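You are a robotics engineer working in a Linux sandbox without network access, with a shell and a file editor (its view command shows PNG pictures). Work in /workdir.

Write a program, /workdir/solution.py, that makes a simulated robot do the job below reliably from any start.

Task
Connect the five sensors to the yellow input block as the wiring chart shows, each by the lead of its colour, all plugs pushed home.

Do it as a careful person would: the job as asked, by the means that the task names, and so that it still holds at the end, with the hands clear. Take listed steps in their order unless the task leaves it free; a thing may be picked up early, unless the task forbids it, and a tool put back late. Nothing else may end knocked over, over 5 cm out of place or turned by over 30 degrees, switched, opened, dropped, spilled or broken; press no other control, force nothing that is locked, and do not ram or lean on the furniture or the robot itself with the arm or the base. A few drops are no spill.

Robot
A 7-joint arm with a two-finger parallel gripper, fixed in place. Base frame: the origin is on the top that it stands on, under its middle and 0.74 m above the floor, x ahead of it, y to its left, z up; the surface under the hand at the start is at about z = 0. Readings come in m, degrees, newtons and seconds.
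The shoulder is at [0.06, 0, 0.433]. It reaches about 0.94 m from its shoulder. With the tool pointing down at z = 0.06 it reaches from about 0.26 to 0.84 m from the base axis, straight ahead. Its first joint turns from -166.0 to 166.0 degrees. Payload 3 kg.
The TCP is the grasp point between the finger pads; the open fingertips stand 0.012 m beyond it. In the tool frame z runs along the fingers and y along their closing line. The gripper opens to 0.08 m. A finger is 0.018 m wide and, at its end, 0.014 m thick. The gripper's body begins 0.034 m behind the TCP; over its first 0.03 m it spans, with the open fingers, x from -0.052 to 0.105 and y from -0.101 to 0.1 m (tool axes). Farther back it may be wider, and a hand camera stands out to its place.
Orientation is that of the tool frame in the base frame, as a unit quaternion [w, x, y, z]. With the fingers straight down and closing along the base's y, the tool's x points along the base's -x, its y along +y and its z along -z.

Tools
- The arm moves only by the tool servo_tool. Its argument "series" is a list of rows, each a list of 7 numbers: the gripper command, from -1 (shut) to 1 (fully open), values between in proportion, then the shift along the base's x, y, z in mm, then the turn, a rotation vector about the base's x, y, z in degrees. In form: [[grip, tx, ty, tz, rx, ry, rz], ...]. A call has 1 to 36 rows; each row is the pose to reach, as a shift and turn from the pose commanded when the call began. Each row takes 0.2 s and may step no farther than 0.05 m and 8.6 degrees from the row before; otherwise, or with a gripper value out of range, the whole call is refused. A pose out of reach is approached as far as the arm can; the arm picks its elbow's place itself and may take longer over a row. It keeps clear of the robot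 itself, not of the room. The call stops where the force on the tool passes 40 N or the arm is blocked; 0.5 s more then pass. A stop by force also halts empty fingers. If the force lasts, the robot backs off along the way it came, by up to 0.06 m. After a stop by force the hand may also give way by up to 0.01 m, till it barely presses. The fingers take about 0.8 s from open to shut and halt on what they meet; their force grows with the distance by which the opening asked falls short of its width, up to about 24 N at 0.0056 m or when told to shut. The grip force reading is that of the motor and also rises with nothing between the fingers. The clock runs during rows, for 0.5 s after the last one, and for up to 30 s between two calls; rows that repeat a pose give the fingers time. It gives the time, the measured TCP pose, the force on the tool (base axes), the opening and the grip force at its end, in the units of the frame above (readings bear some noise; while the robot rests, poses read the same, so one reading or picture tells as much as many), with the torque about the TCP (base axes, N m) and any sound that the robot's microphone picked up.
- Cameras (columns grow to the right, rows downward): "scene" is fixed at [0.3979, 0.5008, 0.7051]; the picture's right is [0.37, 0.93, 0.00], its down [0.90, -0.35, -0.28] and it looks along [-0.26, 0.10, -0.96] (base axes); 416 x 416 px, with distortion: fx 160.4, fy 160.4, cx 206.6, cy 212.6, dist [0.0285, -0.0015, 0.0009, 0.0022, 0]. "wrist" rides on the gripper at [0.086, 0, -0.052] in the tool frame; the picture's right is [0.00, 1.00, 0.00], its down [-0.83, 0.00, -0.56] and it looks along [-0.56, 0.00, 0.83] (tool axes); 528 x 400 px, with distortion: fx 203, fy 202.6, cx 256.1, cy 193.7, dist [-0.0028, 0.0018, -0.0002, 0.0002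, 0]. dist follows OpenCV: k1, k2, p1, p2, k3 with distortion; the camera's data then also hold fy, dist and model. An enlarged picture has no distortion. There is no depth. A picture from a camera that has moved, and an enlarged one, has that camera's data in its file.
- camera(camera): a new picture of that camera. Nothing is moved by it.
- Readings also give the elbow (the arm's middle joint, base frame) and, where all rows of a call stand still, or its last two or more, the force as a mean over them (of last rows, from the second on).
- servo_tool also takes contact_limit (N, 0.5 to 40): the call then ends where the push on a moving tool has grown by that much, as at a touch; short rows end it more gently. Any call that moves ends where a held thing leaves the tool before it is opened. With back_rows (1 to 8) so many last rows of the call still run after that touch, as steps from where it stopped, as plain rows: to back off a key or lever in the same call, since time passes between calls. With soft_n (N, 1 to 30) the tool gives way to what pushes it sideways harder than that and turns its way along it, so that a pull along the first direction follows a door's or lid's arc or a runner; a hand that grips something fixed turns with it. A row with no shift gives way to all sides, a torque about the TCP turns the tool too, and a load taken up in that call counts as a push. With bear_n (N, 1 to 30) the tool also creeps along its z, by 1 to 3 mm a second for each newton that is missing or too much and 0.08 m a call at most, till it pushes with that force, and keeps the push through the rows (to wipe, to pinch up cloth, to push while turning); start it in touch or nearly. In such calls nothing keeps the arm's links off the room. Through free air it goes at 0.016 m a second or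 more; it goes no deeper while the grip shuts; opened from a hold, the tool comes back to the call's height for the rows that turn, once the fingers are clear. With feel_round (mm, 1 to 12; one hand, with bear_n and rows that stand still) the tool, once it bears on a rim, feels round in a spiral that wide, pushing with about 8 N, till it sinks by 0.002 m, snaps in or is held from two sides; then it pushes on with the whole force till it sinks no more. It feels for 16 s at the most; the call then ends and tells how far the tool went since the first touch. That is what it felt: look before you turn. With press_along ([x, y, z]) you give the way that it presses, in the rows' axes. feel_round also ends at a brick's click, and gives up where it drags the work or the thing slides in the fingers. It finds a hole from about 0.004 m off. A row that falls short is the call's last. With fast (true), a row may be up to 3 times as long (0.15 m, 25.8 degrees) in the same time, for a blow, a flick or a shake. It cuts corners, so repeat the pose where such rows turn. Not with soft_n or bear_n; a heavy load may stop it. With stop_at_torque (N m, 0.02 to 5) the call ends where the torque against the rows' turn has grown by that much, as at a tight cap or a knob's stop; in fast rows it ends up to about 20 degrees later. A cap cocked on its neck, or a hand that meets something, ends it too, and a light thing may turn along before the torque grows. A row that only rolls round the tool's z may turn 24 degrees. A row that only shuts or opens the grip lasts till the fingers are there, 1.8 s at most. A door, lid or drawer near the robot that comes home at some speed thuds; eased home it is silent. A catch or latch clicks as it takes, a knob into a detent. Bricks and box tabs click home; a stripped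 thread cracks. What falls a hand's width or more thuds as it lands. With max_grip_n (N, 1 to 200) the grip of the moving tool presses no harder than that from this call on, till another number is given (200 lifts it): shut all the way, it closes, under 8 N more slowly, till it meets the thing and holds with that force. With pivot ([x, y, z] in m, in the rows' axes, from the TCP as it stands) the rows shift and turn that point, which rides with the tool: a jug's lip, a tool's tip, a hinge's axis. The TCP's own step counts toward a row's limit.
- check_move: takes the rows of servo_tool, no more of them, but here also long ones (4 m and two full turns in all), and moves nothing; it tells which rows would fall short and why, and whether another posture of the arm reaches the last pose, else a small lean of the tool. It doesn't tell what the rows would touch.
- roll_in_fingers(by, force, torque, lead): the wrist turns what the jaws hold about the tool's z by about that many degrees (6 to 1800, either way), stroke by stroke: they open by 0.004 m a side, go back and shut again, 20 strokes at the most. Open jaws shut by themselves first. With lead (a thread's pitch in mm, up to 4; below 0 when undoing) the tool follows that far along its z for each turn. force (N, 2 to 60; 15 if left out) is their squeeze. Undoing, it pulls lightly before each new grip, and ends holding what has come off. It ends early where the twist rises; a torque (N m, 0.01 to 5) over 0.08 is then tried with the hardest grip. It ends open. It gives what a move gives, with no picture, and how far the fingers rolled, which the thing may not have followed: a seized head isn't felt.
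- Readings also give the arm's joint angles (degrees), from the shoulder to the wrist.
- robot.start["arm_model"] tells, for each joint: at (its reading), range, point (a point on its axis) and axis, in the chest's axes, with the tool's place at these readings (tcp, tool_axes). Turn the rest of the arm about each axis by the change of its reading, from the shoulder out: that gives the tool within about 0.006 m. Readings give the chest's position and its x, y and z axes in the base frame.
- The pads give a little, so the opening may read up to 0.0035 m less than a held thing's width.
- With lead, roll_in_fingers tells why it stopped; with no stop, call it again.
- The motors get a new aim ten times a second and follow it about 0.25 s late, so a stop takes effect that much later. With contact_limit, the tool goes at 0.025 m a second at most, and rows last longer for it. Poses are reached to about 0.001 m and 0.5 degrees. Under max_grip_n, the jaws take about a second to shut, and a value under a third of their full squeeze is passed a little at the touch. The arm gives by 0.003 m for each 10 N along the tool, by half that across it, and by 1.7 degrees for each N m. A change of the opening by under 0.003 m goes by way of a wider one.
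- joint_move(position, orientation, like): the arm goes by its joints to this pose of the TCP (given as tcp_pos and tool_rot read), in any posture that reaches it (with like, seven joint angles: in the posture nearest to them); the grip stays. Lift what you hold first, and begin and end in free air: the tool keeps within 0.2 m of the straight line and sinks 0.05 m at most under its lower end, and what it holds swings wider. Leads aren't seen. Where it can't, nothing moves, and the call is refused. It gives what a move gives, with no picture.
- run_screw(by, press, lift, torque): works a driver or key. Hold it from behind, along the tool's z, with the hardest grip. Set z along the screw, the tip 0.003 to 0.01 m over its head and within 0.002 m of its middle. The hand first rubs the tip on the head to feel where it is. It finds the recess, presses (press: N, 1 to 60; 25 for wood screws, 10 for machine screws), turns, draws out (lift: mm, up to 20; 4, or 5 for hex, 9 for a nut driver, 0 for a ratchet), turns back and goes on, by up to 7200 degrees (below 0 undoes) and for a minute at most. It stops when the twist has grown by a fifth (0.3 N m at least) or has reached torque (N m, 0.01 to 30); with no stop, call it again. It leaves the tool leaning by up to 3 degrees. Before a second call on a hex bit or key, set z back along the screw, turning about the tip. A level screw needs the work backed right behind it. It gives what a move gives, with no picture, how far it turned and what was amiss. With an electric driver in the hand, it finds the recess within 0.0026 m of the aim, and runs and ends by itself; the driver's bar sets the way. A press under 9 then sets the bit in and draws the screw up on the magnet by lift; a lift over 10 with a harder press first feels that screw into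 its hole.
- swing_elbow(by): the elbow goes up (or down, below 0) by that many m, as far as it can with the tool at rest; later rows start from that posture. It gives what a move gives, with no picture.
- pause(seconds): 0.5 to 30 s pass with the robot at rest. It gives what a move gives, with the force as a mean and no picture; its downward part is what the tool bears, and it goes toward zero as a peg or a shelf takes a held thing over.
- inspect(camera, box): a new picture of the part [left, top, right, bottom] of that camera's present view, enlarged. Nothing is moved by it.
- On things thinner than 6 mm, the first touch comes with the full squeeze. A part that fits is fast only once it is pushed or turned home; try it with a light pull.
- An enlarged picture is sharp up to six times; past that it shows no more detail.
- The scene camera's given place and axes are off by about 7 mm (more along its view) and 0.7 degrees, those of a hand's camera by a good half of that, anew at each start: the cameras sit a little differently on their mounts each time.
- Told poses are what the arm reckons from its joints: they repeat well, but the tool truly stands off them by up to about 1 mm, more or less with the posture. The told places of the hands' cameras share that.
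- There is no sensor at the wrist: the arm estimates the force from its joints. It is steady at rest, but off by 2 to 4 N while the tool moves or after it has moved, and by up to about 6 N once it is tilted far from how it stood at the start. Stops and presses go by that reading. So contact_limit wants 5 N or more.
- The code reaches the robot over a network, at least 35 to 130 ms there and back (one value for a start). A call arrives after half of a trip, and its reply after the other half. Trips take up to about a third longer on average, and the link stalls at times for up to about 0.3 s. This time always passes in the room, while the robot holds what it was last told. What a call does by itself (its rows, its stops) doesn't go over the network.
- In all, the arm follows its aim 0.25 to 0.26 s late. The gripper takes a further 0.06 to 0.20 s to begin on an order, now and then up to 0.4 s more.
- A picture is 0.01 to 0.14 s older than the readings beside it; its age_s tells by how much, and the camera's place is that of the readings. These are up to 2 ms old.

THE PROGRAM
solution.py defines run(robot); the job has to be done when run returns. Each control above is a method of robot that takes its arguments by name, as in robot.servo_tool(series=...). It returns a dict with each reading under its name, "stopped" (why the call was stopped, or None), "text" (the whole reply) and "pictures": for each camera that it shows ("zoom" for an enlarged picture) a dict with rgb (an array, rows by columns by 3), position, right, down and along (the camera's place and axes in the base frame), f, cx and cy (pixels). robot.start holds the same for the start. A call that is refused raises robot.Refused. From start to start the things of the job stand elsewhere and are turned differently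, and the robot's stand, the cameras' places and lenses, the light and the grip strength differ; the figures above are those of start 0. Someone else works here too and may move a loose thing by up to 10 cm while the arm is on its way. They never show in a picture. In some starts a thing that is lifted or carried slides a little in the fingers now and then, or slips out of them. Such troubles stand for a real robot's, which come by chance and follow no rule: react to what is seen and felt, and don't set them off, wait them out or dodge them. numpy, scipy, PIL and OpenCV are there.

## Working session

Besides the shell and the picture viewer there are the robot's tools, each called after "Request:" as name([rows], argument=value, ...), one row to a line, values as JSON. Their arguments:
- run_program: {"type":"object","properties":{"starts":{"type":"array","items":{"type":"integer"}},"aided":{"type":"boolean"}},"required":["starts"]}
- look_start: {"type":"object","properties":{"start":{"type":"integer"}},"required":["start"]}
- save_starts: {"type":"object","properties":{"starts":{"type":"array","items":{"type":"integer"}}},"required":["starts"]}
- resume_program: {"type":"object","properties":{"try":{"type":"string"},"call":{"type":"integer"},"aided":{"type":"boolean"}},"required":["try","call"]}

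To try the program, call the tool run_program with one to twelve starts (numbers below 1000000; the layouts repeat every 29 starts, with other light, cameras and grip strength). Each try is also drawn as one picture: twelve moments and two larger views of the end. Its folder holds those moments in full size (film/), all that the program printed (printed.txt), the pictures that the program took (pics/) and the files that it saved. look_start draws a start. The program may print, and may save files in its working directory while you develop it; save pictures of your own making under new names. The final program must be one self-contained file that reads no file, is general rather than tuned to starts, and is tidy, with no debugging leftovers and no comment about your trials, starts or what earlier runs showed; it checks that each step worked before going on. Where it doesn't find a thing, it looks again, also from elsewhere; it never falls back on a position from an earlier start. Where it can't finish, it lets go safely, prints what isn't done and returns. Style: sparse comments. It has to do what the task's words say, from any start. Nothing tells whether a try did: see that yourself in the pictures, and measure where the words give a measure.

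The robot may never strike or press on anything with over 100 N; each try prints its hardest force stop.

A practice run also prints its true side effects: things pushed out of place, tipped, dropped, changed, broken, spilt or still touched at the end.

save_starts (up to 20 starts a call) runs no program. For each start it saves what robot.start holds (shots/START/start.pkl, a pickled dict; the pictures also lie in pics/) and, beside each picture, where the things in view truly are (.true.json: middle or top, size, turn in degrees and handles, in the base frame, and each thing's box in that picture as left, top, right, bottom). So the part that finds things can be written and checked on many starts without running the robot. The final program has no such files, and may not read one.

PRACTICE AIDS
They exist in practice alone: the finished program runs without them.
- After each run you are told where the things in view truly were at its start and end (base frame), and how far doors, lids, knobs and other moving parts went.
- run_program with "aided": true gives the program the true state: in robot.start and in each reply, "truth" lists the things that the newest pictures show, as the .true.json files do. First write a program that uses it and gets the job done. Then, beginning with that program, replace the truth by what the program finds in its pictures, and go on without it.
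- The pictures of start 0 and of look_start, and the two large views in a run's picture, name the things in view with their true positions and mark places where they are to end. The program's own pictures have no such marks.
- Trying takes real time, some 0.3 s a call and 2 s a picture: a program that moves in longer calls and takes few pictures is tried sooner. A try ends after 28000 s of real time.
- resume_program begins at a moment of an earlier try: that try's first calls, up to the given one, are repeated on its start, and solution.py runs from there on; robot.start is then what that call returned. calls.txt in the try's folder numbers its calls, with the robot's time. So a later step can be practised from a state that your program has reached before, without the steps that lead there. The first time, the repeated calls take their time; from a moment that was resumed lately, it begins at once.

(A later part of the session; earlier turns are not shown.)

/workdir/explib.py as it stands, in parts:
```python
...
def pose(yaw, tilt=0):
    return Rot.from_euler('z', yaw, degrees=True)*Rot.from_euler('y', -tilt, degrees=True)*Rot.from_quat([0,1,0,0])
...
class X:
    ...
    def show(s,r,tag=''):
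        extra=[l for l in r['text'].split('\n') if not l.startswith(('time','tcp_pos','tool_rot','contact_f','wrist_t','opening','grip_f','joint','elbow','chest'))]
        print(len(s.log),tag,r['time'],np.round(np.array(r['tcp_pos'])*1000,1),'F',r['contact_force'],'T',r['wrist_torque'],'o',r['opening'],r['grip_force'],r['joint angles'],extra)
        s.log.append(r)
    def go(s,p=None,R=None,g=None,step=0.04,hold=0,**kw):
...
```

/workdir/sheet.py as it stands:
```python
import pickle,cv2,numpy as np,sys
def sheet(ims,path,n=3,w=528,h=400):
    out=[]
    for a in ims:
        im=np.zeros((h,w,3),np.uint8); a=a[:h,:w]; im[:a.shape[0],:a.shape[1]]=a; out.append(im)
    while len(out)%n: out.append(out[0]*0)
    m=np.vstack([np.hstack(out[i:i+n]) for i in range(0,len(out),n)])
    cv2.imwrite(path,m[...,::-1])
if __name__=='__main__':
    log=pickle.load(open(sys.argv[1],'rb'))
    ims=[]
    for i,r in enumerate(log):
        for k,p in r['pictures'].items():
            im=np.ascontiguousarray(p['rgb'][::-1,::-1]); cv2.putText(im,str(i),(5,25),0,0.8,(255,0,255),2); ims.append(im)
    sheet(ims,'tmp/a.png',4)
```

```bash
cd /workdir; cat runs/009_start5/printed.txt | cut -c1-230 | grep -E "name|heard|stop|none"; python3 sheet.py runs/009_start5/log.pkl
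```

```text
{'name': 'white plug', 'centre': [0.443, 0.128, 0.006], 'size': [0.012, 0.012, 0.048], 'yaw': -8.0, 'tilt': 90, 'foot_top_z': [0.0, 0.012]}
{'name': 'white plug', 'centre': [0.485, 0.122, 0.006], 'size': [0.012, 0.012, 0.048], 'yaw': -8.0, 'tilt': 90, 'foot_top_z': [0.0, 0.012]}
11 go 16.6 [380.5 185.4  54.4] F [2.4, -8.2, 0.4] T [-0.03, -0.22, 0.02] o 0.0105 39.2 [32.9, 33.7, 3.1, 141.0, 106.7, 10.7, -160.8] ['heard: snap']
{'name': 'white plug', 'centre': [0.487, 0.126, 0.006], 'size': [0.012, 0.012, 0.048], 'yaw': -26.0, 'tilt': 90, 'foot_top_z': [-0.001, 0.013]}
24 go 31.2 [505.4 185.4  54.1] F [-3.3, -8.3, 1.3] T [0.09, -0.22, 0.1] o 0.0105 38.7 [21.4, 38.8, 4.7, 129.8, 64.3, 11.8, -128.3] ['heard: snap']
{'name': 'orange plug', 'centre': [0.354, 0.055, 0.006], 'size': [0.012, 0.012, 0.048], 'yaw': 9.0, 'tilt': 90, 'foot_top_z': [0.0, 0.012]}
{'name': 'orange plug', 'centre': [0.395, 0.061, 0.006], 'size': [0.012, 0.012, 0.048], 'yaw': 9.0, 'tilt': 90, 'foot_top_z': [0.0, 0.012]}
37 go 48.2 [425.5 184.9  54.8] F [0.2, -8.0, 1.2] T [-0.16, -0.1, 0.06] o 0.0105 39.0 [25.2, 35.4, 7.1, 137.3, 91.8, 8.5, -150.4] ['heard: snap']
{'name': 'orange plug', 'centre': [0.426, 0.158, 0.006], 'size': [0.012, 0.012, 0.048], 'yaw': 15.0, 'tilt': 90, 'foot_top_z': [-0.001, 0.014]}
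47 go 62.6 [610.3 128.9  85.3] F [-0.7, 0.3, 0.5] T [-0.03, -0.13, 0.24] o 0.0109 39.3 [23.6, 40.9, -10.1, 117.4, 51.4, 27.2, -121.0] ['heard: pop']
50 go 66.4 [610.2 184.   54.8] F [-3.8, -9.2, 1.5] T [0.14, -0.19, 0.16] o 0.0109 38.6 [26.4, 46.3, -7.1, 112.7, 51.8, 24.3, -116.4] ['heard: snap']
{'name': 'red plug', 'centre': [0.531, 0.088, 0.006], 'size': [0.012, 0.012, 0.048], 'yaw': 7.0, 'tilt': 90, 'foot_top_z': [0.0, 0.012]}
{'name': 'red plug', 'centre': [0.572, 0.093, 0.006], 'size': [0.012, 0.012, 0.048], 'yaw': 2.0, 'tilt': 90, 'foot_top_z': [0.0, 0.012]}
59 go 78.5 [575.4  92.4  26.1] F [-1.0, 0.9, 8.4] T [-0.26, -0.08, 0.0] o 0.0032 15.2 [18.5, 46.5, -6.5, 118.9, 61.9, 22.4, -136.6] ['stops so far: 1, the hardest at 40 N', 'stopped in row 2: the force on the tool passed its limit
60 go 79.9 [539.2 130.3  81.9] F [1.7, -0.6, -0.6] T [0.07, -0.11, -0.05] o 0.0032 15.4 [23.4, 35.3, -5.8, 129.4, 61.7, 20.4, -130.3] ['stops so far: 1, the hardest at 40 N']
61 go 81.3 [539.6 167.5  52.2] F [-0.6, -0.1, 1.6] T [-0.11, -0.2, 0.03] o 0.0032 15.8 [25.7, 40.9, -3.6, 124.8, 65.3, 18.2, -129.9] ['stops so far: 1, the hardest at 40 N']
63 go 83.6 [540.2 187.9  51.5] F [1.4, -4.5, -0.1] T [-0.04, -0.27, 0.0] o 0.0032 15.6 [27.5, 41.5, -3.1, 123.8, 64.6, 17.5, -127.0] ['stops so far: 1, the hardest at 40 N']
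64 go 85.4 [540.6 187.4  51.6] F [-1.3, 0.8, -0.7] T [-0.09, -0.18, -0.04] o 0.0224 0.0 [27.4, 41.5, -3.2, 123.8, 64.5, 17.4, -126.9] ['mean force: [-0.91, -0.38, -0.56]', 'stops so far: 1, the hardest at 40 N']
65 go 86.4 [538.8 179.7 111.4] F [-1.4, 0.0, -1.8] T [-0.03, -0.18, 0.13] o 0.0224 0.0 [30.0, 31.6, -7.5, 130.0, 57.2, 21.5, -120.0] ['stops so far: 1, the hardest at 40 N']
66 go 88.1 [458.6  40.3 237. ] F [0.2, 0.9, -0.4] T [-0.08, -0.03, -0.04] o 0.0224 0.0 [41.1, -3.2, -36.2, 156.6, -3.4, 25.3, -81.8] ['stops so far: 1, the hardest at 40 N']
{'name': 'red plug', 'centre': [0.525, 0.087, 0.006], 'size': [0.012, 0.012, 0.048], 'yaw': 9.0, 'tilt': 90, 'foot_top_z': [0.0, 0.012]}
{'name': 'red plug', 'centre': [0.57, 0.097, 0.006], 'size': [0.012, 0.012, 0.048], 'yaw': 4.0, 'tilt': 90, 'foot_top_z': [0.0, 0.012]}
68 go 89.9 [524.1  78.   86.7] F [-1.6, -0.1, -0.1] T [-0.05, -0.21, -0.01] o 0.0283 0.1 [23.4, 33.2, -11.9, 132.7, 60.1, 25.3, -142.6] ['stops so far: 1, the hardest at 40 N']
69 go 91.0 [524.3  87.3  36.9] F [-1.3, 0.6, 0.2] T [-0.07, -0.29, 0.05] o 0.0283 0.0 [21.5, 41.6, -8.1, 127.5, 66.8, 22.5, -148.1] ['stops so far: 1, the hardest at 40 N']
70 go 92.7 [525.   87.1  19.2] F [-3.1, 1.1, 19.7] T [-0.29, 0.06, 0.02] o 0.0276 0.6 [20.2, 44.6, -6.9, 125.3, 67.8, 22.0, -149.1] ['stops so far: 1, the hardest at 40 N']
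71 go 94.5 [523.2  87.4  19. ] F [-7.3, -0.8, 18.6] T [-0.1, 0.07, 0.08] o 0.0105 39.0 [20.1, 44.5, -6.5, 125.6, 68.2, 21.4, -149.3] ['mean force: [-6.66, -0.11, 19.15]', 'stops so far: 1, the hardest at 40 N']
72 go 95.8 [524.   86.8  81.8] F [0.1, 1.3, -1.4] T [-0.07, -0.06, 0.06] o 0.0105 38.2 [24.4, 34.2, -11.7, 132.0, 62.0, 25.0, -142.9] ['stops so far: 1, the hardest at 40 N']
73 go 99.4 [244.  130.2  82.4] F [0.9, 1.1, 0.1] T [-0.16, 0.05, 0.09] o 0.0105 38.4 [37.8, 22.6, 0.8, 161.0, 138.6, 17.4, -190.1] ['stops so far: 1, the hardest at 40 N']
76 go 102.6 [243.1 168.1  69.3] F [0.3, -0.5, -0.3] T [0.06, -0.12, 0.13] o 0.0105 38.3 [47.1, 26.2, -1.2, 156.9, 142.0, 18.3, -185.9] ['stops so far: 1, the hardest at 40 N']
77 go 103.6 [243.1 168.   69.2] F [-0.5, -0.5, -0.1] T [0.07, -0.11, 0.12] o 0.0217 0.1 [47.1, 26.2, -1.2, 157.0, 141.9, 18.3, -185.9] ['mean force: [-0.16, -0.47, -0.15]', 'stops so far: 1, the hardest at 40 N']
78 go 104.6 [242.9 157.  129.1] F [-0.2, 1.4, 0.1] T [-0.24, -0.12, -0.01] o 0.0217 0.1 [42.1, 10.6, 5.5, 165.2, 128.1, 11.9, -170.0] ['stops so far: 1, the hardest at 40 N']
79 go 107.0 [458.8  17.7 254.9] F [-2.4, 0.6, 0.8] T [-0.16, -0.26, 0.04] o 0.0217 0.1 [0.0, -5.8, 2.7, 156.5, 1.3, 29.1, -88.3] ['stops so far: 1, the hardest at 40 N']
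{'name': 'blue plug', 'centre': [0.664, 0.137, 0.006], 'size': [0.012, 0.012, 0.048], 'yaw': -24.0, 'tilt': 90, 'foot_top_z': [0.0, 0.012]}
{'name': 'blue plug', 'centre': [0.702, 0.12, 0.006], 'size': [0.012, 0.012, 0.048], 'yaw': -24.0, 'tilt': 90, 'foot_top_z': [0.0, 0.012]}
81 go 109.2 [701.2  88.2 105. ] F [-1.2, 0.9, -0.6] T [-0.18, -0.15, 0.0] o 0.0276 0.0 [-3.5, 46.5, 10.0, 103.0, 16.1, 30.1, -96.4] ['stops so far: 1, the hardest at 40 N']
82 go 110.3 [701.2  98.6  55.2] F [-0.5, 0.1, 0.2] T [0.03, -0.1, 0.11] o 0.0276 0.1 [-2.8, 53.5, 10.5, 99.4, 15.8, 26.3, -96.5] ['stops so far: 1, the hardest at 40 N']
83 go 111.5 [701.1  98.5  30.3] F [-0.8, 1.0, 2.1] T [-0.14, -0.29, 0.16] o 0.0276 0.3 [-2.8, 57.0, 10.6, 97.2, 15.5, 25.0, -96.9] ['stops so far: 1, the hardest at 40 N']
84 go 112.7 [701.1  98.4  30.3] F [-0.9, 0.5, 2.0] T [-0.09, -0.31, 0.13] o 0.0 30.4 [-2.8, 57.0, 10.6, 97.2, 15.5, 25.0, -96.9] ['mean force: [-0.99, 0.79, 2.05]', 'stops so far: 1, the hardest at 40 N']
85 go 114.0 [700.3  98.6 100.2] F [-0.2, -0.2, -0.1] T [0.02, -0.14, 0.15] o 0.0 30.7 [-2.4, 47.1, 9.9, 102.9, 16.7, 29.1, -96.0] ['stops so far: 1, the hardest at 40 N']
86 go 115.2 [644.7 108.3 100.5] F [0.4, -0.1, -0.5] T [-0.03, 0.05, 0.09] o 0.0 30.4 [-4.3, 41.4, 13.1, 115.2, 17.5, 23.0, -100.0] ['stops so far: 1, the hardest at 40 N']
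87 go 116.5 [644.3 145.4  69.2] F [-0.5, 0.2, 1.0] T [-0.11, -0.33, 0.06] o 0.0 30.0 [-0.5, 46.7, 13.0, 111.9, 16.9, 20.4, -97.0] ['stops so far: 1, the hardest at 40 N']
89 go 118.8 [644.7 167.8  69.2] F [0.1, 0.1, 0.6] T [-0.03, -0.12, 0.08] o 0.0 30.5 [1.7, 47.2, 13.0, 111.0, 16.7, 20.2, -94.8] ['stops so far: 1, the hardest at 40 N']
90 go 119.9 [644.7 167.9  69.1] F [0.0, -0.1, 0.4] T [-0.02, -0.15, 0.04] o 0.022 0.0 [1.7, 47.2, 13.0, 111.0, 16.7, 20.2, -94.8] ['mean force: [0.08, -0.14, 0.36]', 'stops so far: 1, the hardest at 40 N']
91 go 120.9 [643.9 157.5 129.7] F [0.0, 0.9, -0.6] T [0.03, -0.08, 0.05] o 0.022 0.0 [1.2, 38.1, 12.4, 115.3, 18.1, 25.0, -94.9] ['stops so far: 1, the hardest at 40 N']
92 go 122.9 [458.7  18.5 254.9] F [0.6, 1.1, 0.0] T [-0.06, 0.14, 0.1] o 0.022 0.0 [-0.5, -5.8, 3.2, 156.5, 1.4, 29.1, -88.0] ['stops so far: 1, the hardest at 40 N']
{'name': 'blue plug', 'centre': [0.664, 0.137, 0.006], 'size': [0.012, 0.012, 0.048], 'yaw': -24.0, 'tilt': 90, 'foot_top_z': [0.0, 0.012]}
{'name': 'blue plug', 'centre': [0.702, 0.12, 0.006], 'size': [0.012, 0.012, 0.048], 'yaw': -24.0, 'tilt': 90, 'foot_top_z': [0.0, 0.012]}
94 go 124.9 [663.4 105.6 105.4] F [-1.8, 0.6, 0.4] T [-0.15, -0.26, 0.03] o 0.028 0.0 [-3.0, 42.4, 11.5, 111.7, 17.7, 25.0, -96.3] ['stops so far: 1, the hardest at 40 N']
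95 go 125.9 [663.4 115.8  55.4] F [-1.2, 0.8, 0.6] T [-0.11, -0.21, 0.09] o 0.028 0.0 [-1.4, 49.6, 11.1, 108.0, 19.1, 21.2, -97.8] ['stops so far: 1, the hardest at 40 N']
96 go 127.0 [662.9 115.6  30.6] F [-0.4, 2.0, 0.6] T [-0.22, -0.13, 0.13] o 0.028 0.1 [-1.5, 53.3, 11.3, 106.0, 18.7, 19.6, -98.3] ['stops so far: 1, the hardest at 40 N']
97 go 128.0 [662.8 115.6  30.6] F [-0.5, 2.0, 0.4] T [-0.19, -0.15, 0.14] o 0.0 30.5 [-1.5, 53.3, 11.3, 106.0, 18.7, 19.6, -98.3] ['mean force: [-0.53, 2.1, 0.52]', 'stops so far: 1, the hardest at 40 N']
98 go 129.3 [662.3 108.6 100.2] F [0.8, 0.4, -0.9] T [0.01, 0.13, 0.17] o 0.0 30.3 [-2.7, 43.0, 11.5, 111.7, 18.1, 24.2, -96.6] ['stops so far: 1, the hardest at 40 N']
99 go 133.3 [333.8 109.3 100.7] F [0.2, 0.7, -1.0] T [-0.04, -0.02, 0.06] o 0.0 30.2 [-33.3, 32.5, 46.5, 168.9, 27.2, -16.9, -108.4] ['stops so far: 1, the hardest at 40 N']
100 go 134.7 [332.9 145.9  69.6] F [-0.4, 0.4, 1.1] T [-0.1, -0.11, 0.16] o 0.0 30.4 [-23.4, 42.9, 43.0, 163.3, 32.2, -24.0, -109.9] ['stops so far: 1, the hardest at 40 N']
102 go 136.9 [333.1 167.3  69.3] F [-0.4, 0.2, 0.8] T [-0.07, -0.22, 0.08] o 0.0 30.3 [-19.5, 43.5, 43.4, 161.8, 33.9, -24.4, -107.7] ['stops so far: 1, the hardest at 40 N']
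103 go 138.1 [333.4 167.7  69.3] F [-0.2, -0.3, 1.3] T [-0.04, -0.2, 0.12] o 0.022 0.1 [-19.4, 43.5, 43.4, 161.7, 33.9, -24.3, -107.7] ['mean force: [-0.39, -0.33, 1.41]', 'stops so far: 1, the hardest at 40 N']
104 go 139.1 [333.7 157.3 129.3] F [-0.8, 0.8, -1.6] T [-0.1, -0.02, 0.01] o 0.022 0.1 [-29.5, 26.1, 55.4, 168.5, 34.8, -12.5, -102.5] ['stops so far: 1, the hardest at 40 N']
105 go 141.0 [458.3  18.1 255.5] F [-0.5, 0.3, 0.0] T [-0.06, -0.09, -0.11] o 0.022 0.0 [-42.1, -8.3, 46.7, 156.0, 13.0, 30.4, -96.5] ['stops so far: 1, the hardest at 40 N']
{'name': 'yellow plug', 'centre': [0.271, 0.031, 0.006], 'size': [0.012, 0.012, 0.048], 'yaw': -23.0, 'tilt': 90, 'foot_top_z': [-0.001, 0.013]}
{'name': 'yellow plug', 'centre': [0.31, 0.015, 0.006], 'size': [0.012, 0.012, 0.048], 'yaw': -23.0, 'tilt': 90, 'foot_top_z': [0.0, 0.012]}
107 go 143.2 [ 2.695e+02 -1.000e-01  1.048e+02] F [0.2, 0.3, 1.5] T [-0.05, -0.03, 0.08] o 0.028 0.0 [-20.2, 18.0, 20.8, 164.1, 133.3, 10.7, -200.7] ['stops so far: 1, the hardest at 40 N']
108 go 144.2 [270.1   9.5  54.8] F [-1.4, 2.1, 0.1] T [-0.17, -0.24, 0.03] o 0.028 0.0 [-0.2, 29.5, 2.9, 158.9, 140.0, 19.7, -205.4] ['stops so far: 1, the hardest at 40 N']
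109 go 145.3 [270.2   9.5  30.9] F [0.3, 0.6, 2.7] T [-0.13, -0.13, 0.19] o 0.028 0.0 [6.6, 35.0, -2.5, 156.7, 140.8, 24.3, -204.3] ['stops so far: 1, the hardest at 40 N']
110 go 146.5 [270.1   9.5  30.9] F [-0.1, 0.9, 2.6] T [-0.15, -0.16, 0.15] o 0.0 30.4 [6.6, 35.0, -2.5, 156.7, 140.8, 24.3, -204.4] ['mean force: [0.1, 0.7, 2.6]', 'stops so far: 1, the hardest at 40 N']
111 go 147.8 [269.6   9.5 100.3] F [-0.2, 3.1, -1.1] T [-0.35, -0.04, -0.1] o 0.0 30.3 [12.0, 17.0, -3.8, 166.1, 128.6, 18.2, -187.2] ['stops so far: 1, the hardest at 40 N']
112 go 149.6 [288.  108.9 100. ] F [-0.4, -0.2, -0.2] T [-0.15, -0.24, 0.12] o 0.0 30.4 [22.8, 19.1, 7.7, 160.0, 122.4, 12.4, -182.0] ['stops so far: 1, the hardest at 40 N']
113 go 151.0 [288.3 145.4  69.5] F [-0.8, -0.1, 1.6] T [0.0, -0.26, 0.04] o 0.0 30.6 [28.6, 27.4, 6.6, 153.0, 133.7, 13.1, -189.1] ['stops so far: 1, the hardest at 40 N']
115 go 153.2 [288.  167.5  69.4] F [0.1, 0.0, 0.3] T [-0.05, -0.06, 0.11] o 0.0 30.7 [31.0, 28.0, 7.8, 151.2, 135.4, 11.8, -187.3] ['stops so far: 1, the hardest at 40 N']
116 go 154.4 [288.  167.5  69.4] F [-0.1, 0.0, 0.3] T [-0.04, -0.04, 0.07] o 0.022 0.0 [30.9, 28.0, 7.8, 151.2, 135.4, 11.8, -187.3] ['mean force: [0.03, -0.01, 0.24]', 'stops so far: 1, the hardest at 40 N']
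117 go 155.4 [288.1 157.2 129.8] F [-1.2, 1.6, 0.5] T [-0.22, -0.27, 0.0] o 0.022 0.0 [20.7, 13.4, 20.5, 160.6, 116.2, 7.5, -165.1] ['stops so far: 1, the hardest at 40 N']
118 go 157.4 [459.1  18.3 255. ] F [-1.5, 0.4, -0.5] T [-0.17, -0.21, 0.02] o 0.022 0.1 [-5.0, -5.8, 7.9, 156.2, 2.6, 29.5, -89.4] ['stops so far: 1, the hardest at 40 N']
{'name': 'yellow plug', 'centre': [0.271, 0.031, 0.006], 'size': [0.012, 0.012, 0.048], 'yaw': -23.0, 'tilt': 90, 'foot_top_z': [-0.001, 0.013]}
{'name': 'yellow plug', 'centre': [0.31, 0.015, 0.006], 'size': [0.012, 0.012, 0.048], 'yaw': -23.0, 'tilt': 90, 'foot_top_z': [0.0, 0.012]}
120 go 159.6 [ 2.696e+02 -1.000e-01  1.054e+02] F [-1.2, 0.7, 0.5] T [-0.11, -0.16, -0.04] o 0.028 0.0 [5.8, 15.7, -0.3, 166.6, 126.1, 16.7, -187.5] ['stops so far: 1, the hardest at 40 N']
121 go 160.5 [269.9   9.7  54.5] F [-0.2, 0.8, 1.9] T [-0.23, -0.12, 0.03] o 0.028 0.1 [11.9, 29.3, -5.5, 160.2, 136.3, 23.6, -197.0] ['stops so far: 1, the hardest at 40 N']
122 go 161.7 [269.7   9.6  30.6] F [-0.8, 2.3, 0.6] T [-0.21, -0.2, -0.05] o 0.028 0.0 [18.5, 35.5, -10.4, 158.0, 137.6, 28.6, -195.9] ['stops so far: 1, the hardest at 40 N']
123 go 162.8 [269.6   9.6  30.6] F [-0.8, 2.3, 0.5] T [-0.21, -0.18, -0.04] o 0.0 30.1 [18.5, 35.5, -10.3, 158.0, 137.6, 28.6, -195.9] ['mean force: [-0.85, 2.1, 0.51]', 'stops so far: 1, the hardest at 40 N']
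124 go 164.2 [270.3   9.2 100. ] F [-0.2, 1.2, -1.3] T [-0.06, -0.21, 0.02] o 0.0 30.7 [21.7, 17.2, -12.0, 166.8, 126.5, 20.5, -183.1] ['stops so far: 1, the hardest at 40 N']
125 go 168.2 [573.8 108.3  99.8] F [-2.5, 1.0, 0.2] T [-0.19, -0.31, -0.04] o 0.0 30.1 [25.0, 35.3, -12.1, 125.5, 56.2, 26.5, -127.0] ['stops so far: 1, the hardest at 40 N']
126 go 169.5 [574.7 145.7  69.7] F [-1.0, 0.2, 1.2] T [-0.14, -0.2, 0.04] o 0.0 30.8 [25.7, 40.5, -8.4, 121.7, 59.0, 23.3, -126.1] ['stops so far: 1, the hardest at 40 N']
128 go 171.8 [574.7 167.9  69.4] F [-0.3, -0.4, -0.1] T [0.04, -0.17, 0.02] o 0.0 30.4 [28.6, 41.0, -8.9, 120.7, 59.7, 23.4, -124.1] ['stops so far: 1, the hardest at 40 N']
129 go 172.9 [574.6 167.9  69.3] F [-0.3, -0.7, 0.2] T [0.06, -0.17, 0.02] o 0.022 0.0 [28.6, 41.1, -8.9, 120.7, 59.7, 23.4, -124.2] ['mean force: [-0.31, -0.68, 0.1]', 'stops so far: 1, the hardest at 40 N']
130 go 173.9 [574.1 158.1 129.6] F [-0.2, 1.5, -0.2] T [-0.13, -0.17, 0.06] o 0.022 0.1 [30.7, 31.7, -13.0, 126.1, 52.8, 27.0, -118.5] ['stops so far: 1, the hardest at 40 N']
131 go 176.4 [459.6  19.5 254.9] F [-0.4, 1.4, -0.9] T [-0.23, -0.07, 0.0] o 0.022 0.0 [38.2, -7.0, -37.0, 156.2, -7.7, 29.4, -81.7] ['stops so far: 1, the hardest at 40 N']
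```

View /workdir/tmp/a.png

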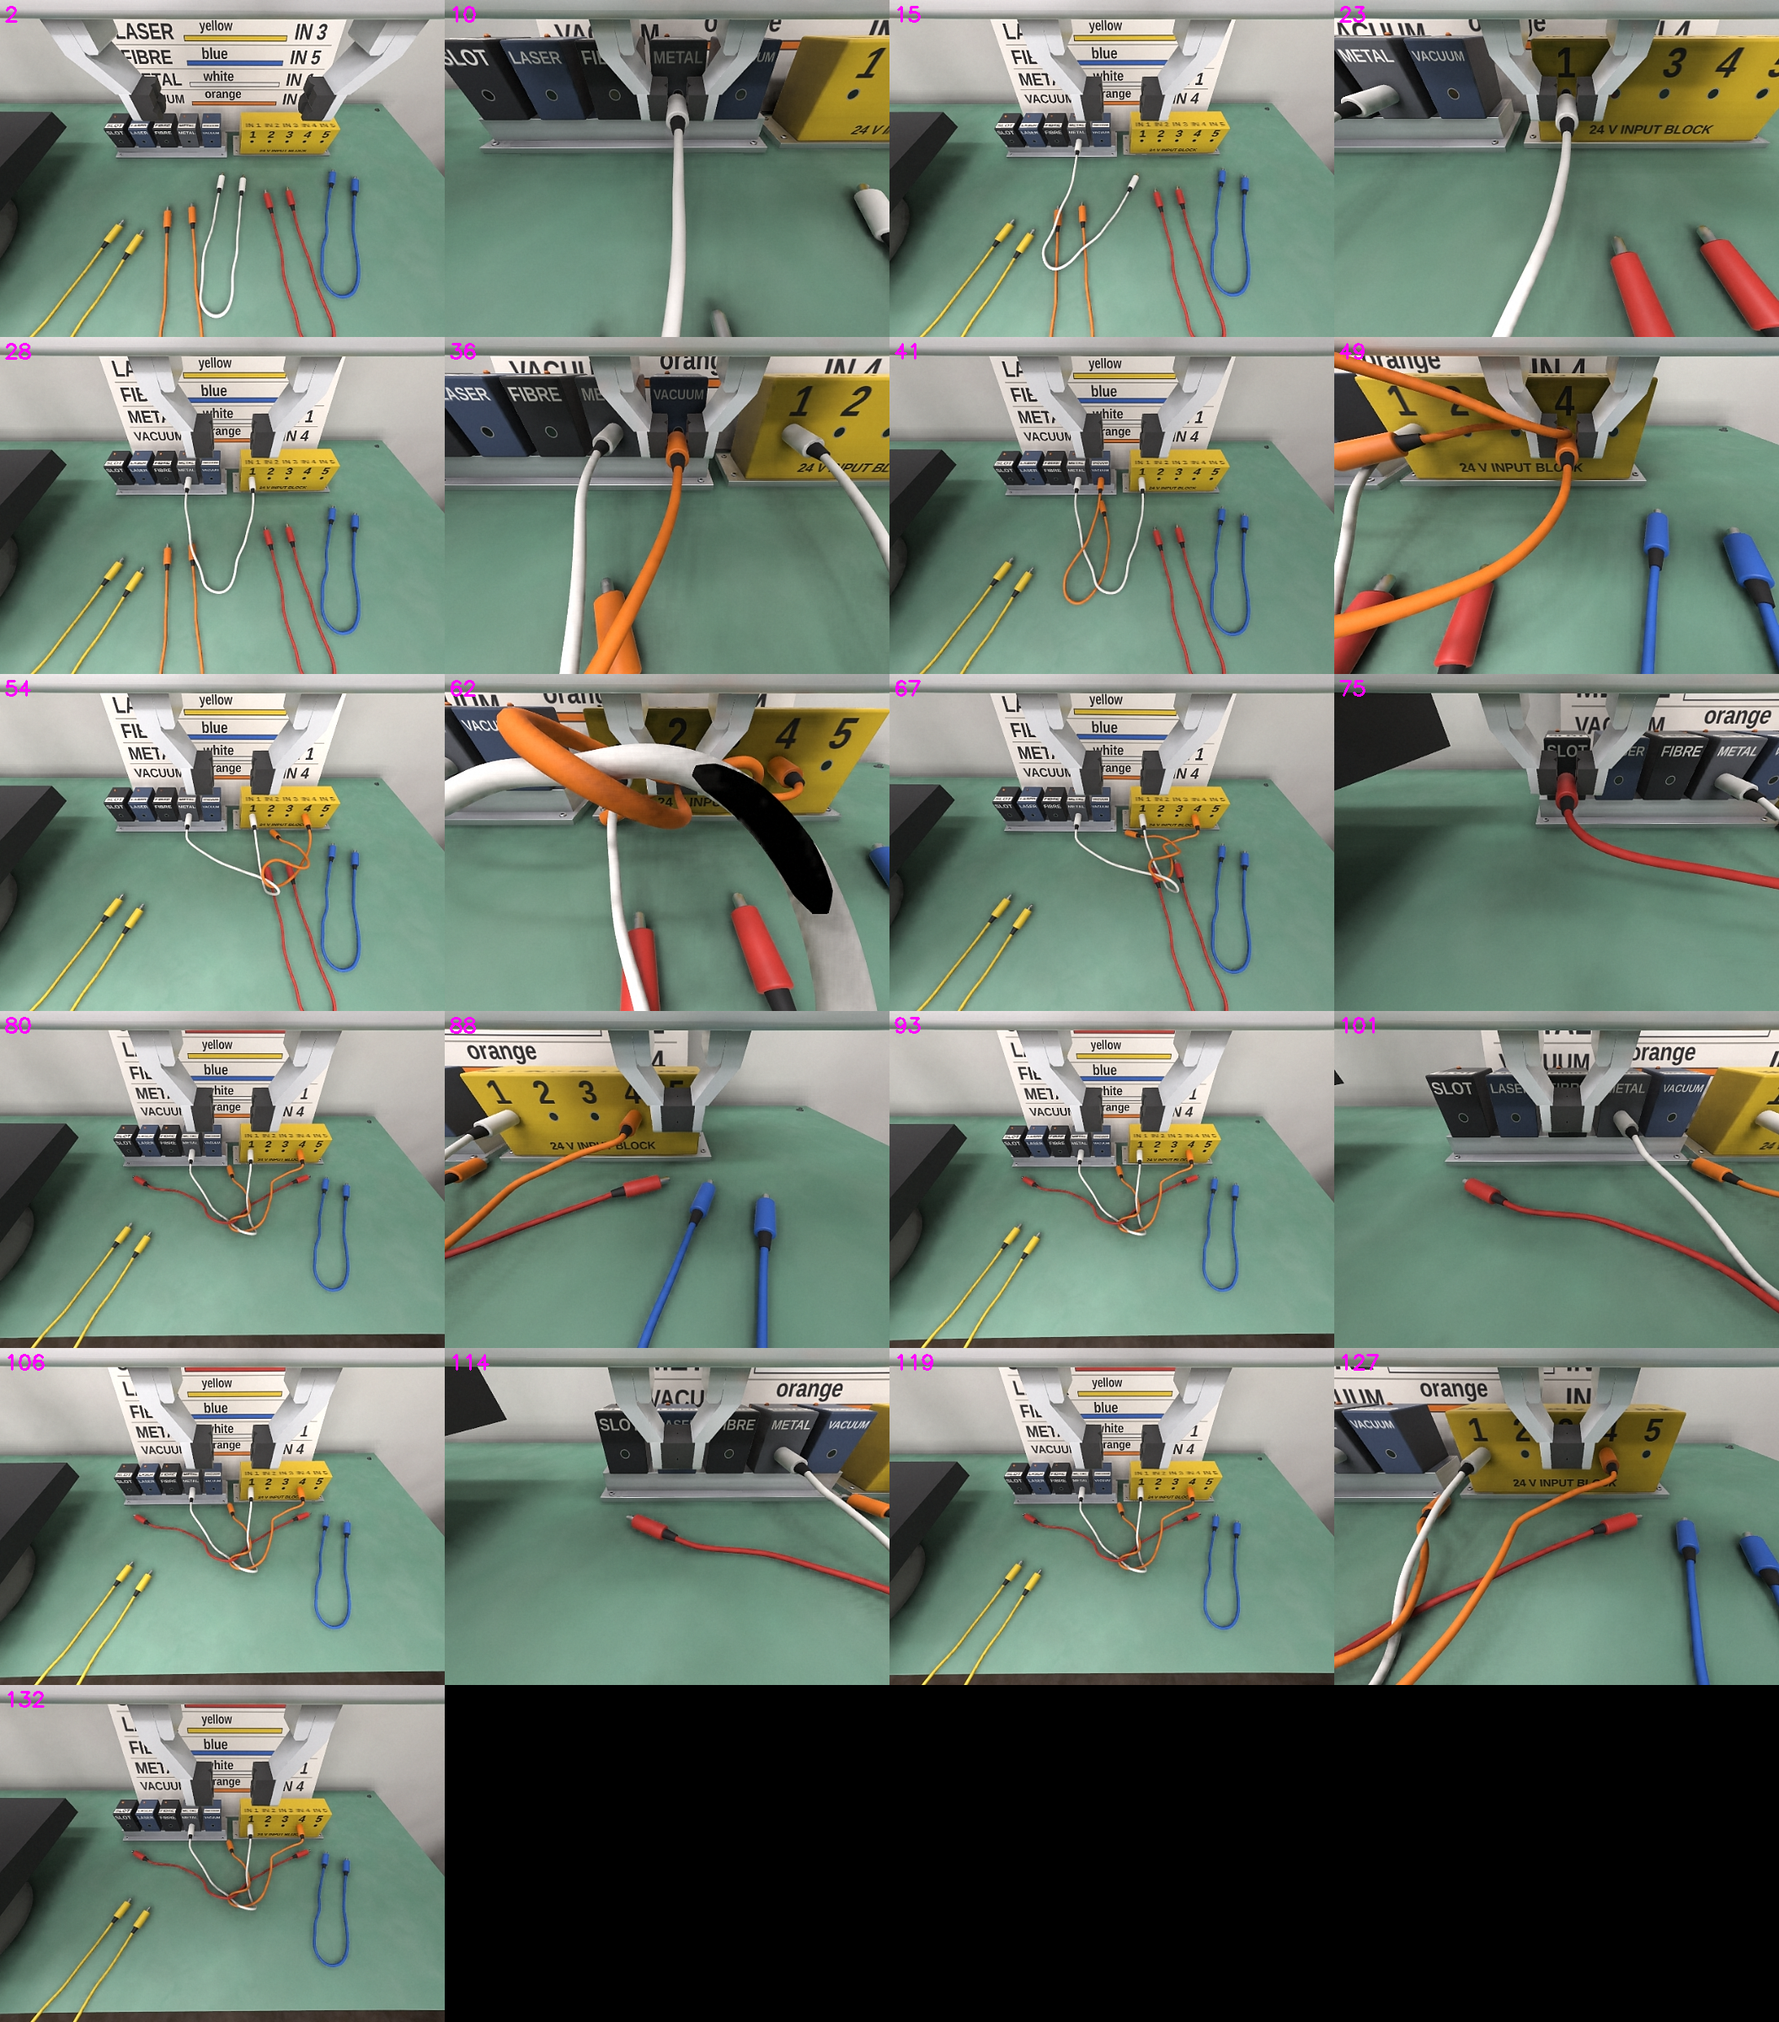

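```bash
cd /workdir; grep -E "^(59|74|73|76) go" runs/009_start5/printed.txt | cut -c1-900; python3 - <<'EOF'
import pickle,numpy as np,cv2
# base plate geometry from pictures
log=pickle.load(open('runs/009_start5/log.pkl','rb'))
order=[i for i,r in enumerate(log) if r['pictures']]
def pic(i): return list(log[i]['pictures'].values())[0]
ims=[np.ascontiguousarray(pic(i)['rgb'][::-1,::-1]) for i in (2,75,114)]
d=pickle.load(open('shots/6/start.pkl','rb')); ims.append(d['pictures']['wrist']['rgb'])
cv2.imwrite('tmp/a.png',np.hstack(ims)[...,::-1])
print(d['arm_model'])
EOF
```

```text
59 go 78.5 [575.4  92.4  26.1] F [-1.0, 0.9, 8.4] T [-0.26, -0.08, 0.0] o 0.0032 15.2 [18.5, 46.5, -6.5, 118.9, 61.9, 22.4, -136.6] ['stops so far: 1, the hardest at 40 N', 'stopped in row 2: the force on the tool passed its limit at 40 N (the readings are from after the stop); the commanded pose is now the measured one']
73 go 99.4 [244.  130.2  82.4] F [0.9, 1.1, 0.1] T [-0.16, 0.05, 0.09] o 0.0105 38.4 [37.8, 22.6, 0.8, 161.0, 138.6, 17.4, -190.1] ['stops so far: 1, the hardest at 40 N']
74 go 100.4 [243.7 145.9  69.3] F [0.8, 0.4, 0.2] T [-0.13, -0.07, 0.14] o 0.0105 39.0 [40.1, 25.9, 0.6, 158.5, 141.8, 18.6, -191.3] ["out of reach, approached as far as the arm can: row 2 (row 2: the arm would meet the robot's body; short by 0.004 m and 0.0 degrees)", 'stops so far: 1, the hardest at 40 N']
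76 go 102.6 [243.1 168.1  69.3] F [0.3, -0.5, -0.3] T [0.06, -0.12, 0.13] o 0.0105 38.3 [47.1, 26.2, -1.2, 156.9, 142.0, 18.3, -185.9] ['stops so far: 1, the hardest at 40 N']
{'at': [10.43, -55.78, 44.46, 165.35, 39.03, 66.71, 21.71], 'range': [[-164.0, 164.0], [-99.0, 99.0], [-164.0, 164.0], [6.0, 174.0], [-164.0, 164.0], [-33.0, 179.0], [-209.0, 119.0]], 'point': [[0.06, 0.0, 0.0], [0.06, 0.0, 0.0], [-0.197, -0.0473, 0.1777], [-0.1749, 0.0155, 0.2264], [0.1577, 0.2027, 0.1337], [0.1577, 0.2027, 0.1337], [0.2396, 0.235, 0.0267]], 'axis': [[0.0, 0.0, 1.0], [-0.181, 0.9835, 0.0], [-0.8133, -0.1497, 0.5623], [-0.5165, 0.6306, -0.5792], [0.8546, 0.3374, -0.3948], [-0.3676, 0.93, -0.0009], [0.001, -0.0006, -1.0]], 'slides': [False, False, False, False, False, False, False], 'tcp': [0.2397, 0.235, -0.0733], 'tool_axes': [[-1.0, 0.0024, -0.001], [0.0024, 1.0, -0.0006], [0.001, -0.0006, -1.0]]}
```

View /workdir/tmp/a.png

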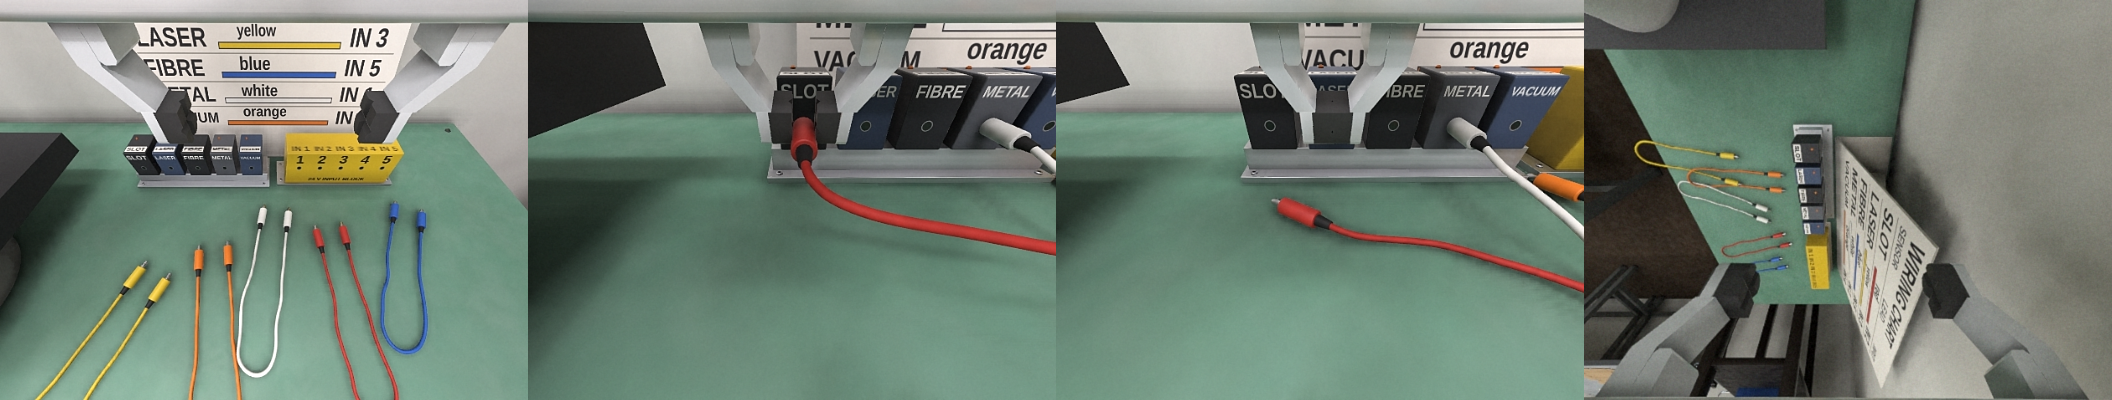

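```bash
cd /workdir; cat explib.py - > solution.py <<'EOF'
def pose2(yaw,tilt,roll):
    return Rot.from_euler('z', yaw, degrees=True)*Rot.from_euler('x', roll, degrees=True)*Rot.from_euler('y', -tilt, degrees=True)*Rot.from_quat([0,1,0,0])
def run(robot):
    x=X(robot)
    x.go([0.45,0.05,0.36],pose(30))
    r=robot.joint_move(position=[0.40,0.10,0.2],orientation=[0,0.7071,-0.7071,0],like=[15,0,0,150,0,30,-75]); x.show(r); x.p=np.array([0.40,0.10,0.2]); x.R=pose(90)
    def chk(p,R):
        rv=(R*x.R.inv()).as_rotvec(degrees=True); d=(np.array(p)-x.p)*1000
        rows=[[0,d[0],d[1],d[2]+80,*rv],[0,*d,*rv]]
        return robot.check_move(series=[[float(v) for v in r] for r in rows])
    t=time.time()
    first=True
    for p,yaw in (([0.245,0.165,0.054],90),([0.245,0.186,0.054],90),([0.23,0.10,0.015],64),([0.23,0.10,0.015],90),([0.25,0.05,0.015],83),([0.27,0.03,0.015],67),([0.25,0.14,0.015],70),([0.8,0.23,0.015],97),([0.8,0.0,0.015],80)):
        for tilt in (0,15):
            for roll in (-15,0,15):
                r=chk(p,pose2(yaw,tilt,roll))
                if first: print(r.keys()); first=False
                print(p,yaw,tilt,roll,r['text'].replace('\n',' ')[:260])
    print(time.time()-t)
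    print(pose2(90,0,15).apply([0,0,1]))
EOF
```

```text
(no output)
```

Request:
run_program(starts=[5])

```text
start 5: the program ran to its end; ended at 9 s after 56 calls; force stops 0; side effects: none; picture: runs/010_start5/film.png
truly, at the start (base frame, m): red lead middle [0.562, -0.023, 0.002]; red plug middle [0.53, 0.088, 0.006], turned 7.0 degrees; red plug middle [0.572, 0.093, 0.006], turned 2.0 degrees; yellow lead middle [0.246, -0.081, 0.002]; yellow plug middle [0.271, 0.031, 0.006], turned -23.0 degrees; yellow plug middle [0.31, 0.015, 0.006], turned -23.0 degrees; blue lead middle [0.64, 0.023, 0.002]; blue plug middle [0.664, 0.137, 0.006], turned -24.0 degrees; blue plug middle [0.702, 0.12, 0.006], turned -24.0 degrees; white lead middle [0.448, 0.012, 0.002]; white plug middle [0.443, 0.128, 0.006], turned -8.0 degrees; white plug middle [0.485, 0.122, 0.006], turned -8.0 degrees; orange lead middle [0.393, -0.054, 0.002]; orange plug middle [0.354, 0.055, 0.006], turned 9.0 degrees; orange plug middle [0.395, 0.061, 0.006], turned 9.0 degrees; wiring chart middle [0.45, 0.332, 0.145], turned 0.0 degrees
truly, at the end (base frame, m): red lead middle [0.562, -0.023, 0.002]; red plug middle [0.53, 0.088, 0.006], turned 7.0 degrees; red plug middle [0.572, 0.093, 0.006], turned 2.0 degrees; yellow lead middle [0.246, -0.081, 0.002]; yellow plug middle [0.271, 0.031, 0.006], turned -23.0 degrees; yellow plug middle [0.31, 0.015, 0.006], turned -23.0 degrees; blue lead middle [0.64, 0.023, 0.002]; blue plug middle [0.664, 0.137, 0.006], turned -24.0 degrees; blue plug middle [0.702, 0.12, 0.006], turned -24.0 degrees; white lead middle [0.448, 0.012, 0.002]; white plug middle [0.443, 0.128, 0.006], turned -8.0 degrees; white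 plug middle [0.485, 0.122, 0.006], turned -8.0 degrees; orange lead middle [0.393, -0.054, 0.002]; orange plug middle [0.354, 0.055, 0.006], turned 9.0 degrees; orange plug middle [0.395, 0.061, 0.006], turned 9.0 degrees; wiring chart middle [0.45, 0.332, 0.145], turned 0.0 degrees
 robot's body; short by 0.01 m and 2.0 degrees; no clear posture reaches the last pose from here; it does with the tool turned by [-13.0, 6.0, -4.0] degrees about the base axes)
[0.27, 0.03, 0.015] 67 15 0 every row is in reach
[0.27, 0.03, 0.015] 67 15 15 every row is in reach
[0.25, 0.14, 0.015] 70 0 -15 would fall short: row 2 (row 2: the arm would meet the robot's body; short by 0.075 m and 0.0 degrees; no clear posture reaches the last pose from here; it does with the tool turned by [-6.0, 13.0, -3.0] degrees about the base axes)
[0.25, 0.14, 0.015] 70 0 0 every row is in reach
[0.25, 0.14, 0.015] 70 0 15 every row is in reach
[0.25, 0.14, 0.015] 70 15 -15 would fall short: row 2 (row 2: the arm would meet the robot's body; short by 0.08 m and 0.0 degrees; no clear posture reaches the last pose from here; it does with the tool turned by [-14.0, 27.0, 0.0] degrees about the base axes)
[0.25, 0.14, 0.015] 70 15 0 would fall short: row 2 (row 2: the arm would meet the robot's body; short by 0.047 m and 0.0 degrees; no clear posture reaches the last pose from here; it does with the tool turned by [-14.0, 5.0, 0.0] degrees about the base axes)
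[0.25, 0.14, 0.015] 70 15 15 every row is in reach
[0.8, 0.23, 0.015] 97 0 -15 every row is in reach
[0.8, 0.23, 0.015] 97 0 0 every row is in reach
[0.8, 0.23, 0.015] 97 0 15 would fall short: row 1, 2 (row 1: the arm is stretched; short by 0.029 m and 1.0 degrees; no clear posture reaches the last pose from here)
[0.8, 0.23, 0.015] 97 15 -15 every row is in reach
[0.8, 0.23, 0.015] 97 15 0 every row is in reach
[0.8, 0.23, 0.015] 97 15 15 would fall short: row 1, 2 (row 1: the arm is stretched; short by 0.022 m and 1.0 degrees; no clear posture reaches the last pose from here)
[0.8, 0.0, 0.015] 80 0 -15 every row is in reach
[0.8, 0.0, 0.015] 80 0 0 every row is in reach
[0.8, 0.0, 0.015] 80 0 15 would fall short: row 2 (row 2: the arm is stretched; short by 0.06 m and 0.0 degrees; no clear posture reaches the last pose from here; it does with the tool turned by [-5.0, -30.0, 0.0] degrees about the base axes)
[0.8, 0.0, 0.015] 80 15 -15 every row is in reach
[0.8, 0.0, 0.015] 80 15 0 every row is in reach
[0.8, 0.0, 0.015] 80 15 15 would fall short: row 2 (row 2: the arm is stretched; short by 0.028 m and 0.0 degrees; no clear posture reaches the last pose from here; it does with the tool turned by [-7.0, -28.0, -8.0] degrees about the base axes)
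19.237651824951172
[-2.58819045e-01  2.77555756e-17 -9.65925826e-01]
```

```bash
cd /workdir; cat runs/010_start5/printed.txt | sed 's/the arm would meet the robot.s body/BODY/g; s/out of reach, approached as far as the arm can//' | cut -c1-230 | head -40
```

```text
0 go 2.5 [450.3  50.9 359.8] F [0.0, 0.6, 0.3] T [-0.17, -0.07, 0.04] o 0.0801 0.1 [28.4, -22.7, -21.3, 152.2, -10.4, 49.7, -14.4] []
1  5.4 [399.9  99.8 200. ] F [0.2, 0.9, 0.9] T [-0.18, 0.04, 0.03] o 0.0801 0.0 [18.2, -1.1, -1.9, 164.3, -0.3, 16.7, -73.4] []
dict_keys(['stopped', 'text', 'would fall short', 'pictures'])
[0.245, 0.165, 0.054] 90 0 -15 would fall short: row 2 (row 2: BODY; short by 0.04 m and 0.0 degrees; no clear posture reaches the last pose from here; it does with the tool turned by [-20.0, 21.0, -5.0] degrees about the base axe
[0.245, 0.165, 0.054] 90 0 0 would fall short: row 2 (row 2: BODY; short by 0.01 m and 0.0 degrees; no clear posture reaches the last pose from here; it does with the tool turned by [-11.0, 11.0, 0.0] degrees about the base axes)
[0.245, 0.165, 0.054] 90 0 15 every row is in reach
[0.245, 0.165, 0.054] 90 15 -15 would fall short: row 2 (row 2: BODY; short by 0.044 m and 0.0 degrees; no clear posture reaches the last pose from here; it does with the tool turned by [-22.0, 20.0, 0.0] degrees about the base ax
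[0.245, 0.165, 0.054] 90 15 0 would fall short: row 2 (row 2: BODY; short by 0.014 m and 0.0 degrees; no clear posture reaches the last pose from here; it does with the tool turned by [-11.0, 10.0, 3.0] degrees about the base axes
[0.245, 0.165, 0.054] 90 15 15 every row is in reach
[0.245, 0.186, 0.054] 90 0 -15 would fall short: row 2 (row 2: BODY; short by 0.04 m and 0.0 degrees; no clear posture reaches the last pose from here; it does with the tool turned by [-20.0, 21.0, -5.0] degrees about the base axe
[0.245, 0.186, 0.054] 90 0 0 would fall short: row 2 (row 2: BODY; short by 0.01 m and 0.0 degrees; no clear posture reaches the last pose from here; it does with the tool turned by [-11.0, 11.0, 0.0] degrees about the base axes)
[0.245, 0.186, 0.054] 90 0 15 every row is in reach
[0.245, 0.186, 0.054] 90 15 -15 would fall short: row 2 (row 2: BODY; short by 0.044 m and 0.0 degrees; no clear posture reaches the last pose from here; it does with the tool turned by [-22.0, 20.0, 0.0] degrees about the base ax
[0.245, 0.186, 0.054] 90 15 0 would fall short: row 2 (row 2: BODY; short by 0.014 m and 0.0 degrees; no clear posture reaches the last pose from here; it does with the tool turned by [-11.0, 10.0, 3.0] degrees about the base axes
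[0.245, 0.186, 0.054] 90 15 15 every row is in reach
[0.23, 0.1, 0.015] 64 0 -15 would fall short: row 1, 2 (row 1: BODY; short by 0.006 m and 1.0 degrees; no clear posture reaches the last pose from here; it does with the tool turned by [-9.0, 28.0, -5.0] degrees about the base axe
[0.23, 0.1, 0.015] 64 0 0 would fall short: row 2 (row 2: BODY; short by 0.055 m and 0.0 degrees; no clear posture reaches the last pose from here; it does with the tool turned by [-10.0, 28.0, 0.0] degrees about the base axes)
[0.23, 0.1, 0.015] 64 0 15 would fall short: row 2 (row 2: BODY; short by 0.021 m and 0.0 degrees; no clear posture reaches the last pose from here; it does with the tool turned by [-13.0, 6.0, 4.0] degrees about the base axes)
[0.23, 0.1, 0.015] 64 15 -15 would fall short: row 1, 2 (row 1: BODY; short by 0.006 m and 1.0 degrees; no clear posture reaches the last pose from here)
[0.23, 0.1, 0.015] 64 15 0 would fall short: row 2 (row 2: BODY; short by 0.06 m and 0.0 degrees; no clear posture reaches the last pose from here; it does with the tool turned by [-10.0, 28.0, 5.0] degrees about the base axes)
[0.23, 0.1, 0.015] 64 15 15 would fall short: row 2 (row 2: BODY; short by 0.035 m and 0.0 degrees; no clear posture reaches the last pose from here; it does with the tool turned by [-4.0, 13.0, 5.0] degrees about the base axes)
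[0.23, 0.1, 0.015] 90 0 -15 would fall short: row 1, 2 (row 1: BODY; short by 0.008 m and 1.0 degrees; no clear posture reaches the last pose from here)
[0.23, 0.1, 0.015] 90 0 0 would fall short: row 2 (row 2: BODY; short by 0.055 m and 0.0 degrees; no clear posture reaches the last pose from here; it does with the tool turned by [-21.0, 21.0, 0.0] degrees about the base axes)
[0.23, 0.1, 0.015] 90 0 15 would fall short: row 2 (row 2: BODY; short by 0.027 m and 0.0 degrees; no clear posture reaches the last pose from here; it does with the tool turned by [-10.0, 11.0, 3.0] degrees about the base axes)
[0.23, 0.1, 0.015] 90 15 -15 would fall short: row 1, 2 (row 1: BODY; short by 0.032 m and 3.0 degrees; no clear posture reaches the last pose from here)
[0.23, 0.1, 0.015] 90 15 0 would fall short: row 1, 2 (row 1: BODY; short by 0.009 m and 1.0 degrees; no clear posture reaches the last pose from here; it does with the tool turned by [-21.0, 20.0, 5.0] degrees about the base axes
[0.23, 0.1, 0.015] 90 15 15 would fall short: row 2 (row 2: BODY; short by 0.032 m and 0.0 degrees; no clear posture reaches the last pose from here; it does with the tool turned by [-10.0, 10.0, 5.0] degrees about the base axes)
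[0.25, 0.05, 0.015] 83 0 -15 would fall short: row 1, 2 (row 1: BODY; short by 0.019 m and 2.0 degrees; no clear posture reaches the last pose from here; it does with the tool turned by [-18.0, 24.0, -5.0] degrees about the base a
[0.25, 0.05, 0.015] 83 0 0 would fall short: row 1, 2 (row 1: joint 4, 6 at its end (1 is at the shoulder); short by 0.02 m and 1.0 degrees; no clear posture reaches the last pose from here; it does with the tool turned by [-9.0, 
[0.25, 0.05, 0.015] 83 0 15 every row is in reach
[0.25, 0.05, 0.015] 83 15 -15 would fall short: row 1, 2 (row 1: BODY; short by 0.033 m and 4.0 degrees; no clear posture reaches the last pose from here; it does with the tool turned by [-19.0, 23.0, 0.0] degrees about the base a
[0.25, 0.05, 0.015] 83 15 0 would fall short: row 1, 2 (row 1: BODY; short by 0.013 m and 1.0 degrees; no clear posture reaches the last pose from here; it does with the tool turned by [-9.0, 11.0, 3.0] degrees about the base axes
[0.25, 0.05, 0.015] 83 15 15 every row is in reach
[0.27, 0.03, 0.015] 67 0 -15 every row is in reach
[0.27, 0.03, 0.015] 67 0 0 every row is in reach
[0.27, 0.03, 0.015] 67 0 15 every row is in reach
[0.27, 0.03, 0.015] 67 15 -15 would fall short: row 1, 2 (row 1: BODY; short by 0.01 m and 2.0 degrees; no clear posture reaches the last pose from here; it does with the tool turned by [-13.0, 6.0, -4.0] degrees about the base ax
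[0.27, 0.03, 0.015] 67 15 0 every row is in reach
[0.27, 0.03, 0.015] 67 15 15 every row is in reach
[0.25, 0.14, 0.015] 70 0 -15 would fall short: row 2 (row 2: BODY; short by 0.075 m and 0.0 degrees; no clear posture reaches the last pose from here; it does with the tool turned by [-6.0, 13.0, -3.0] degrees about the base axes)
```

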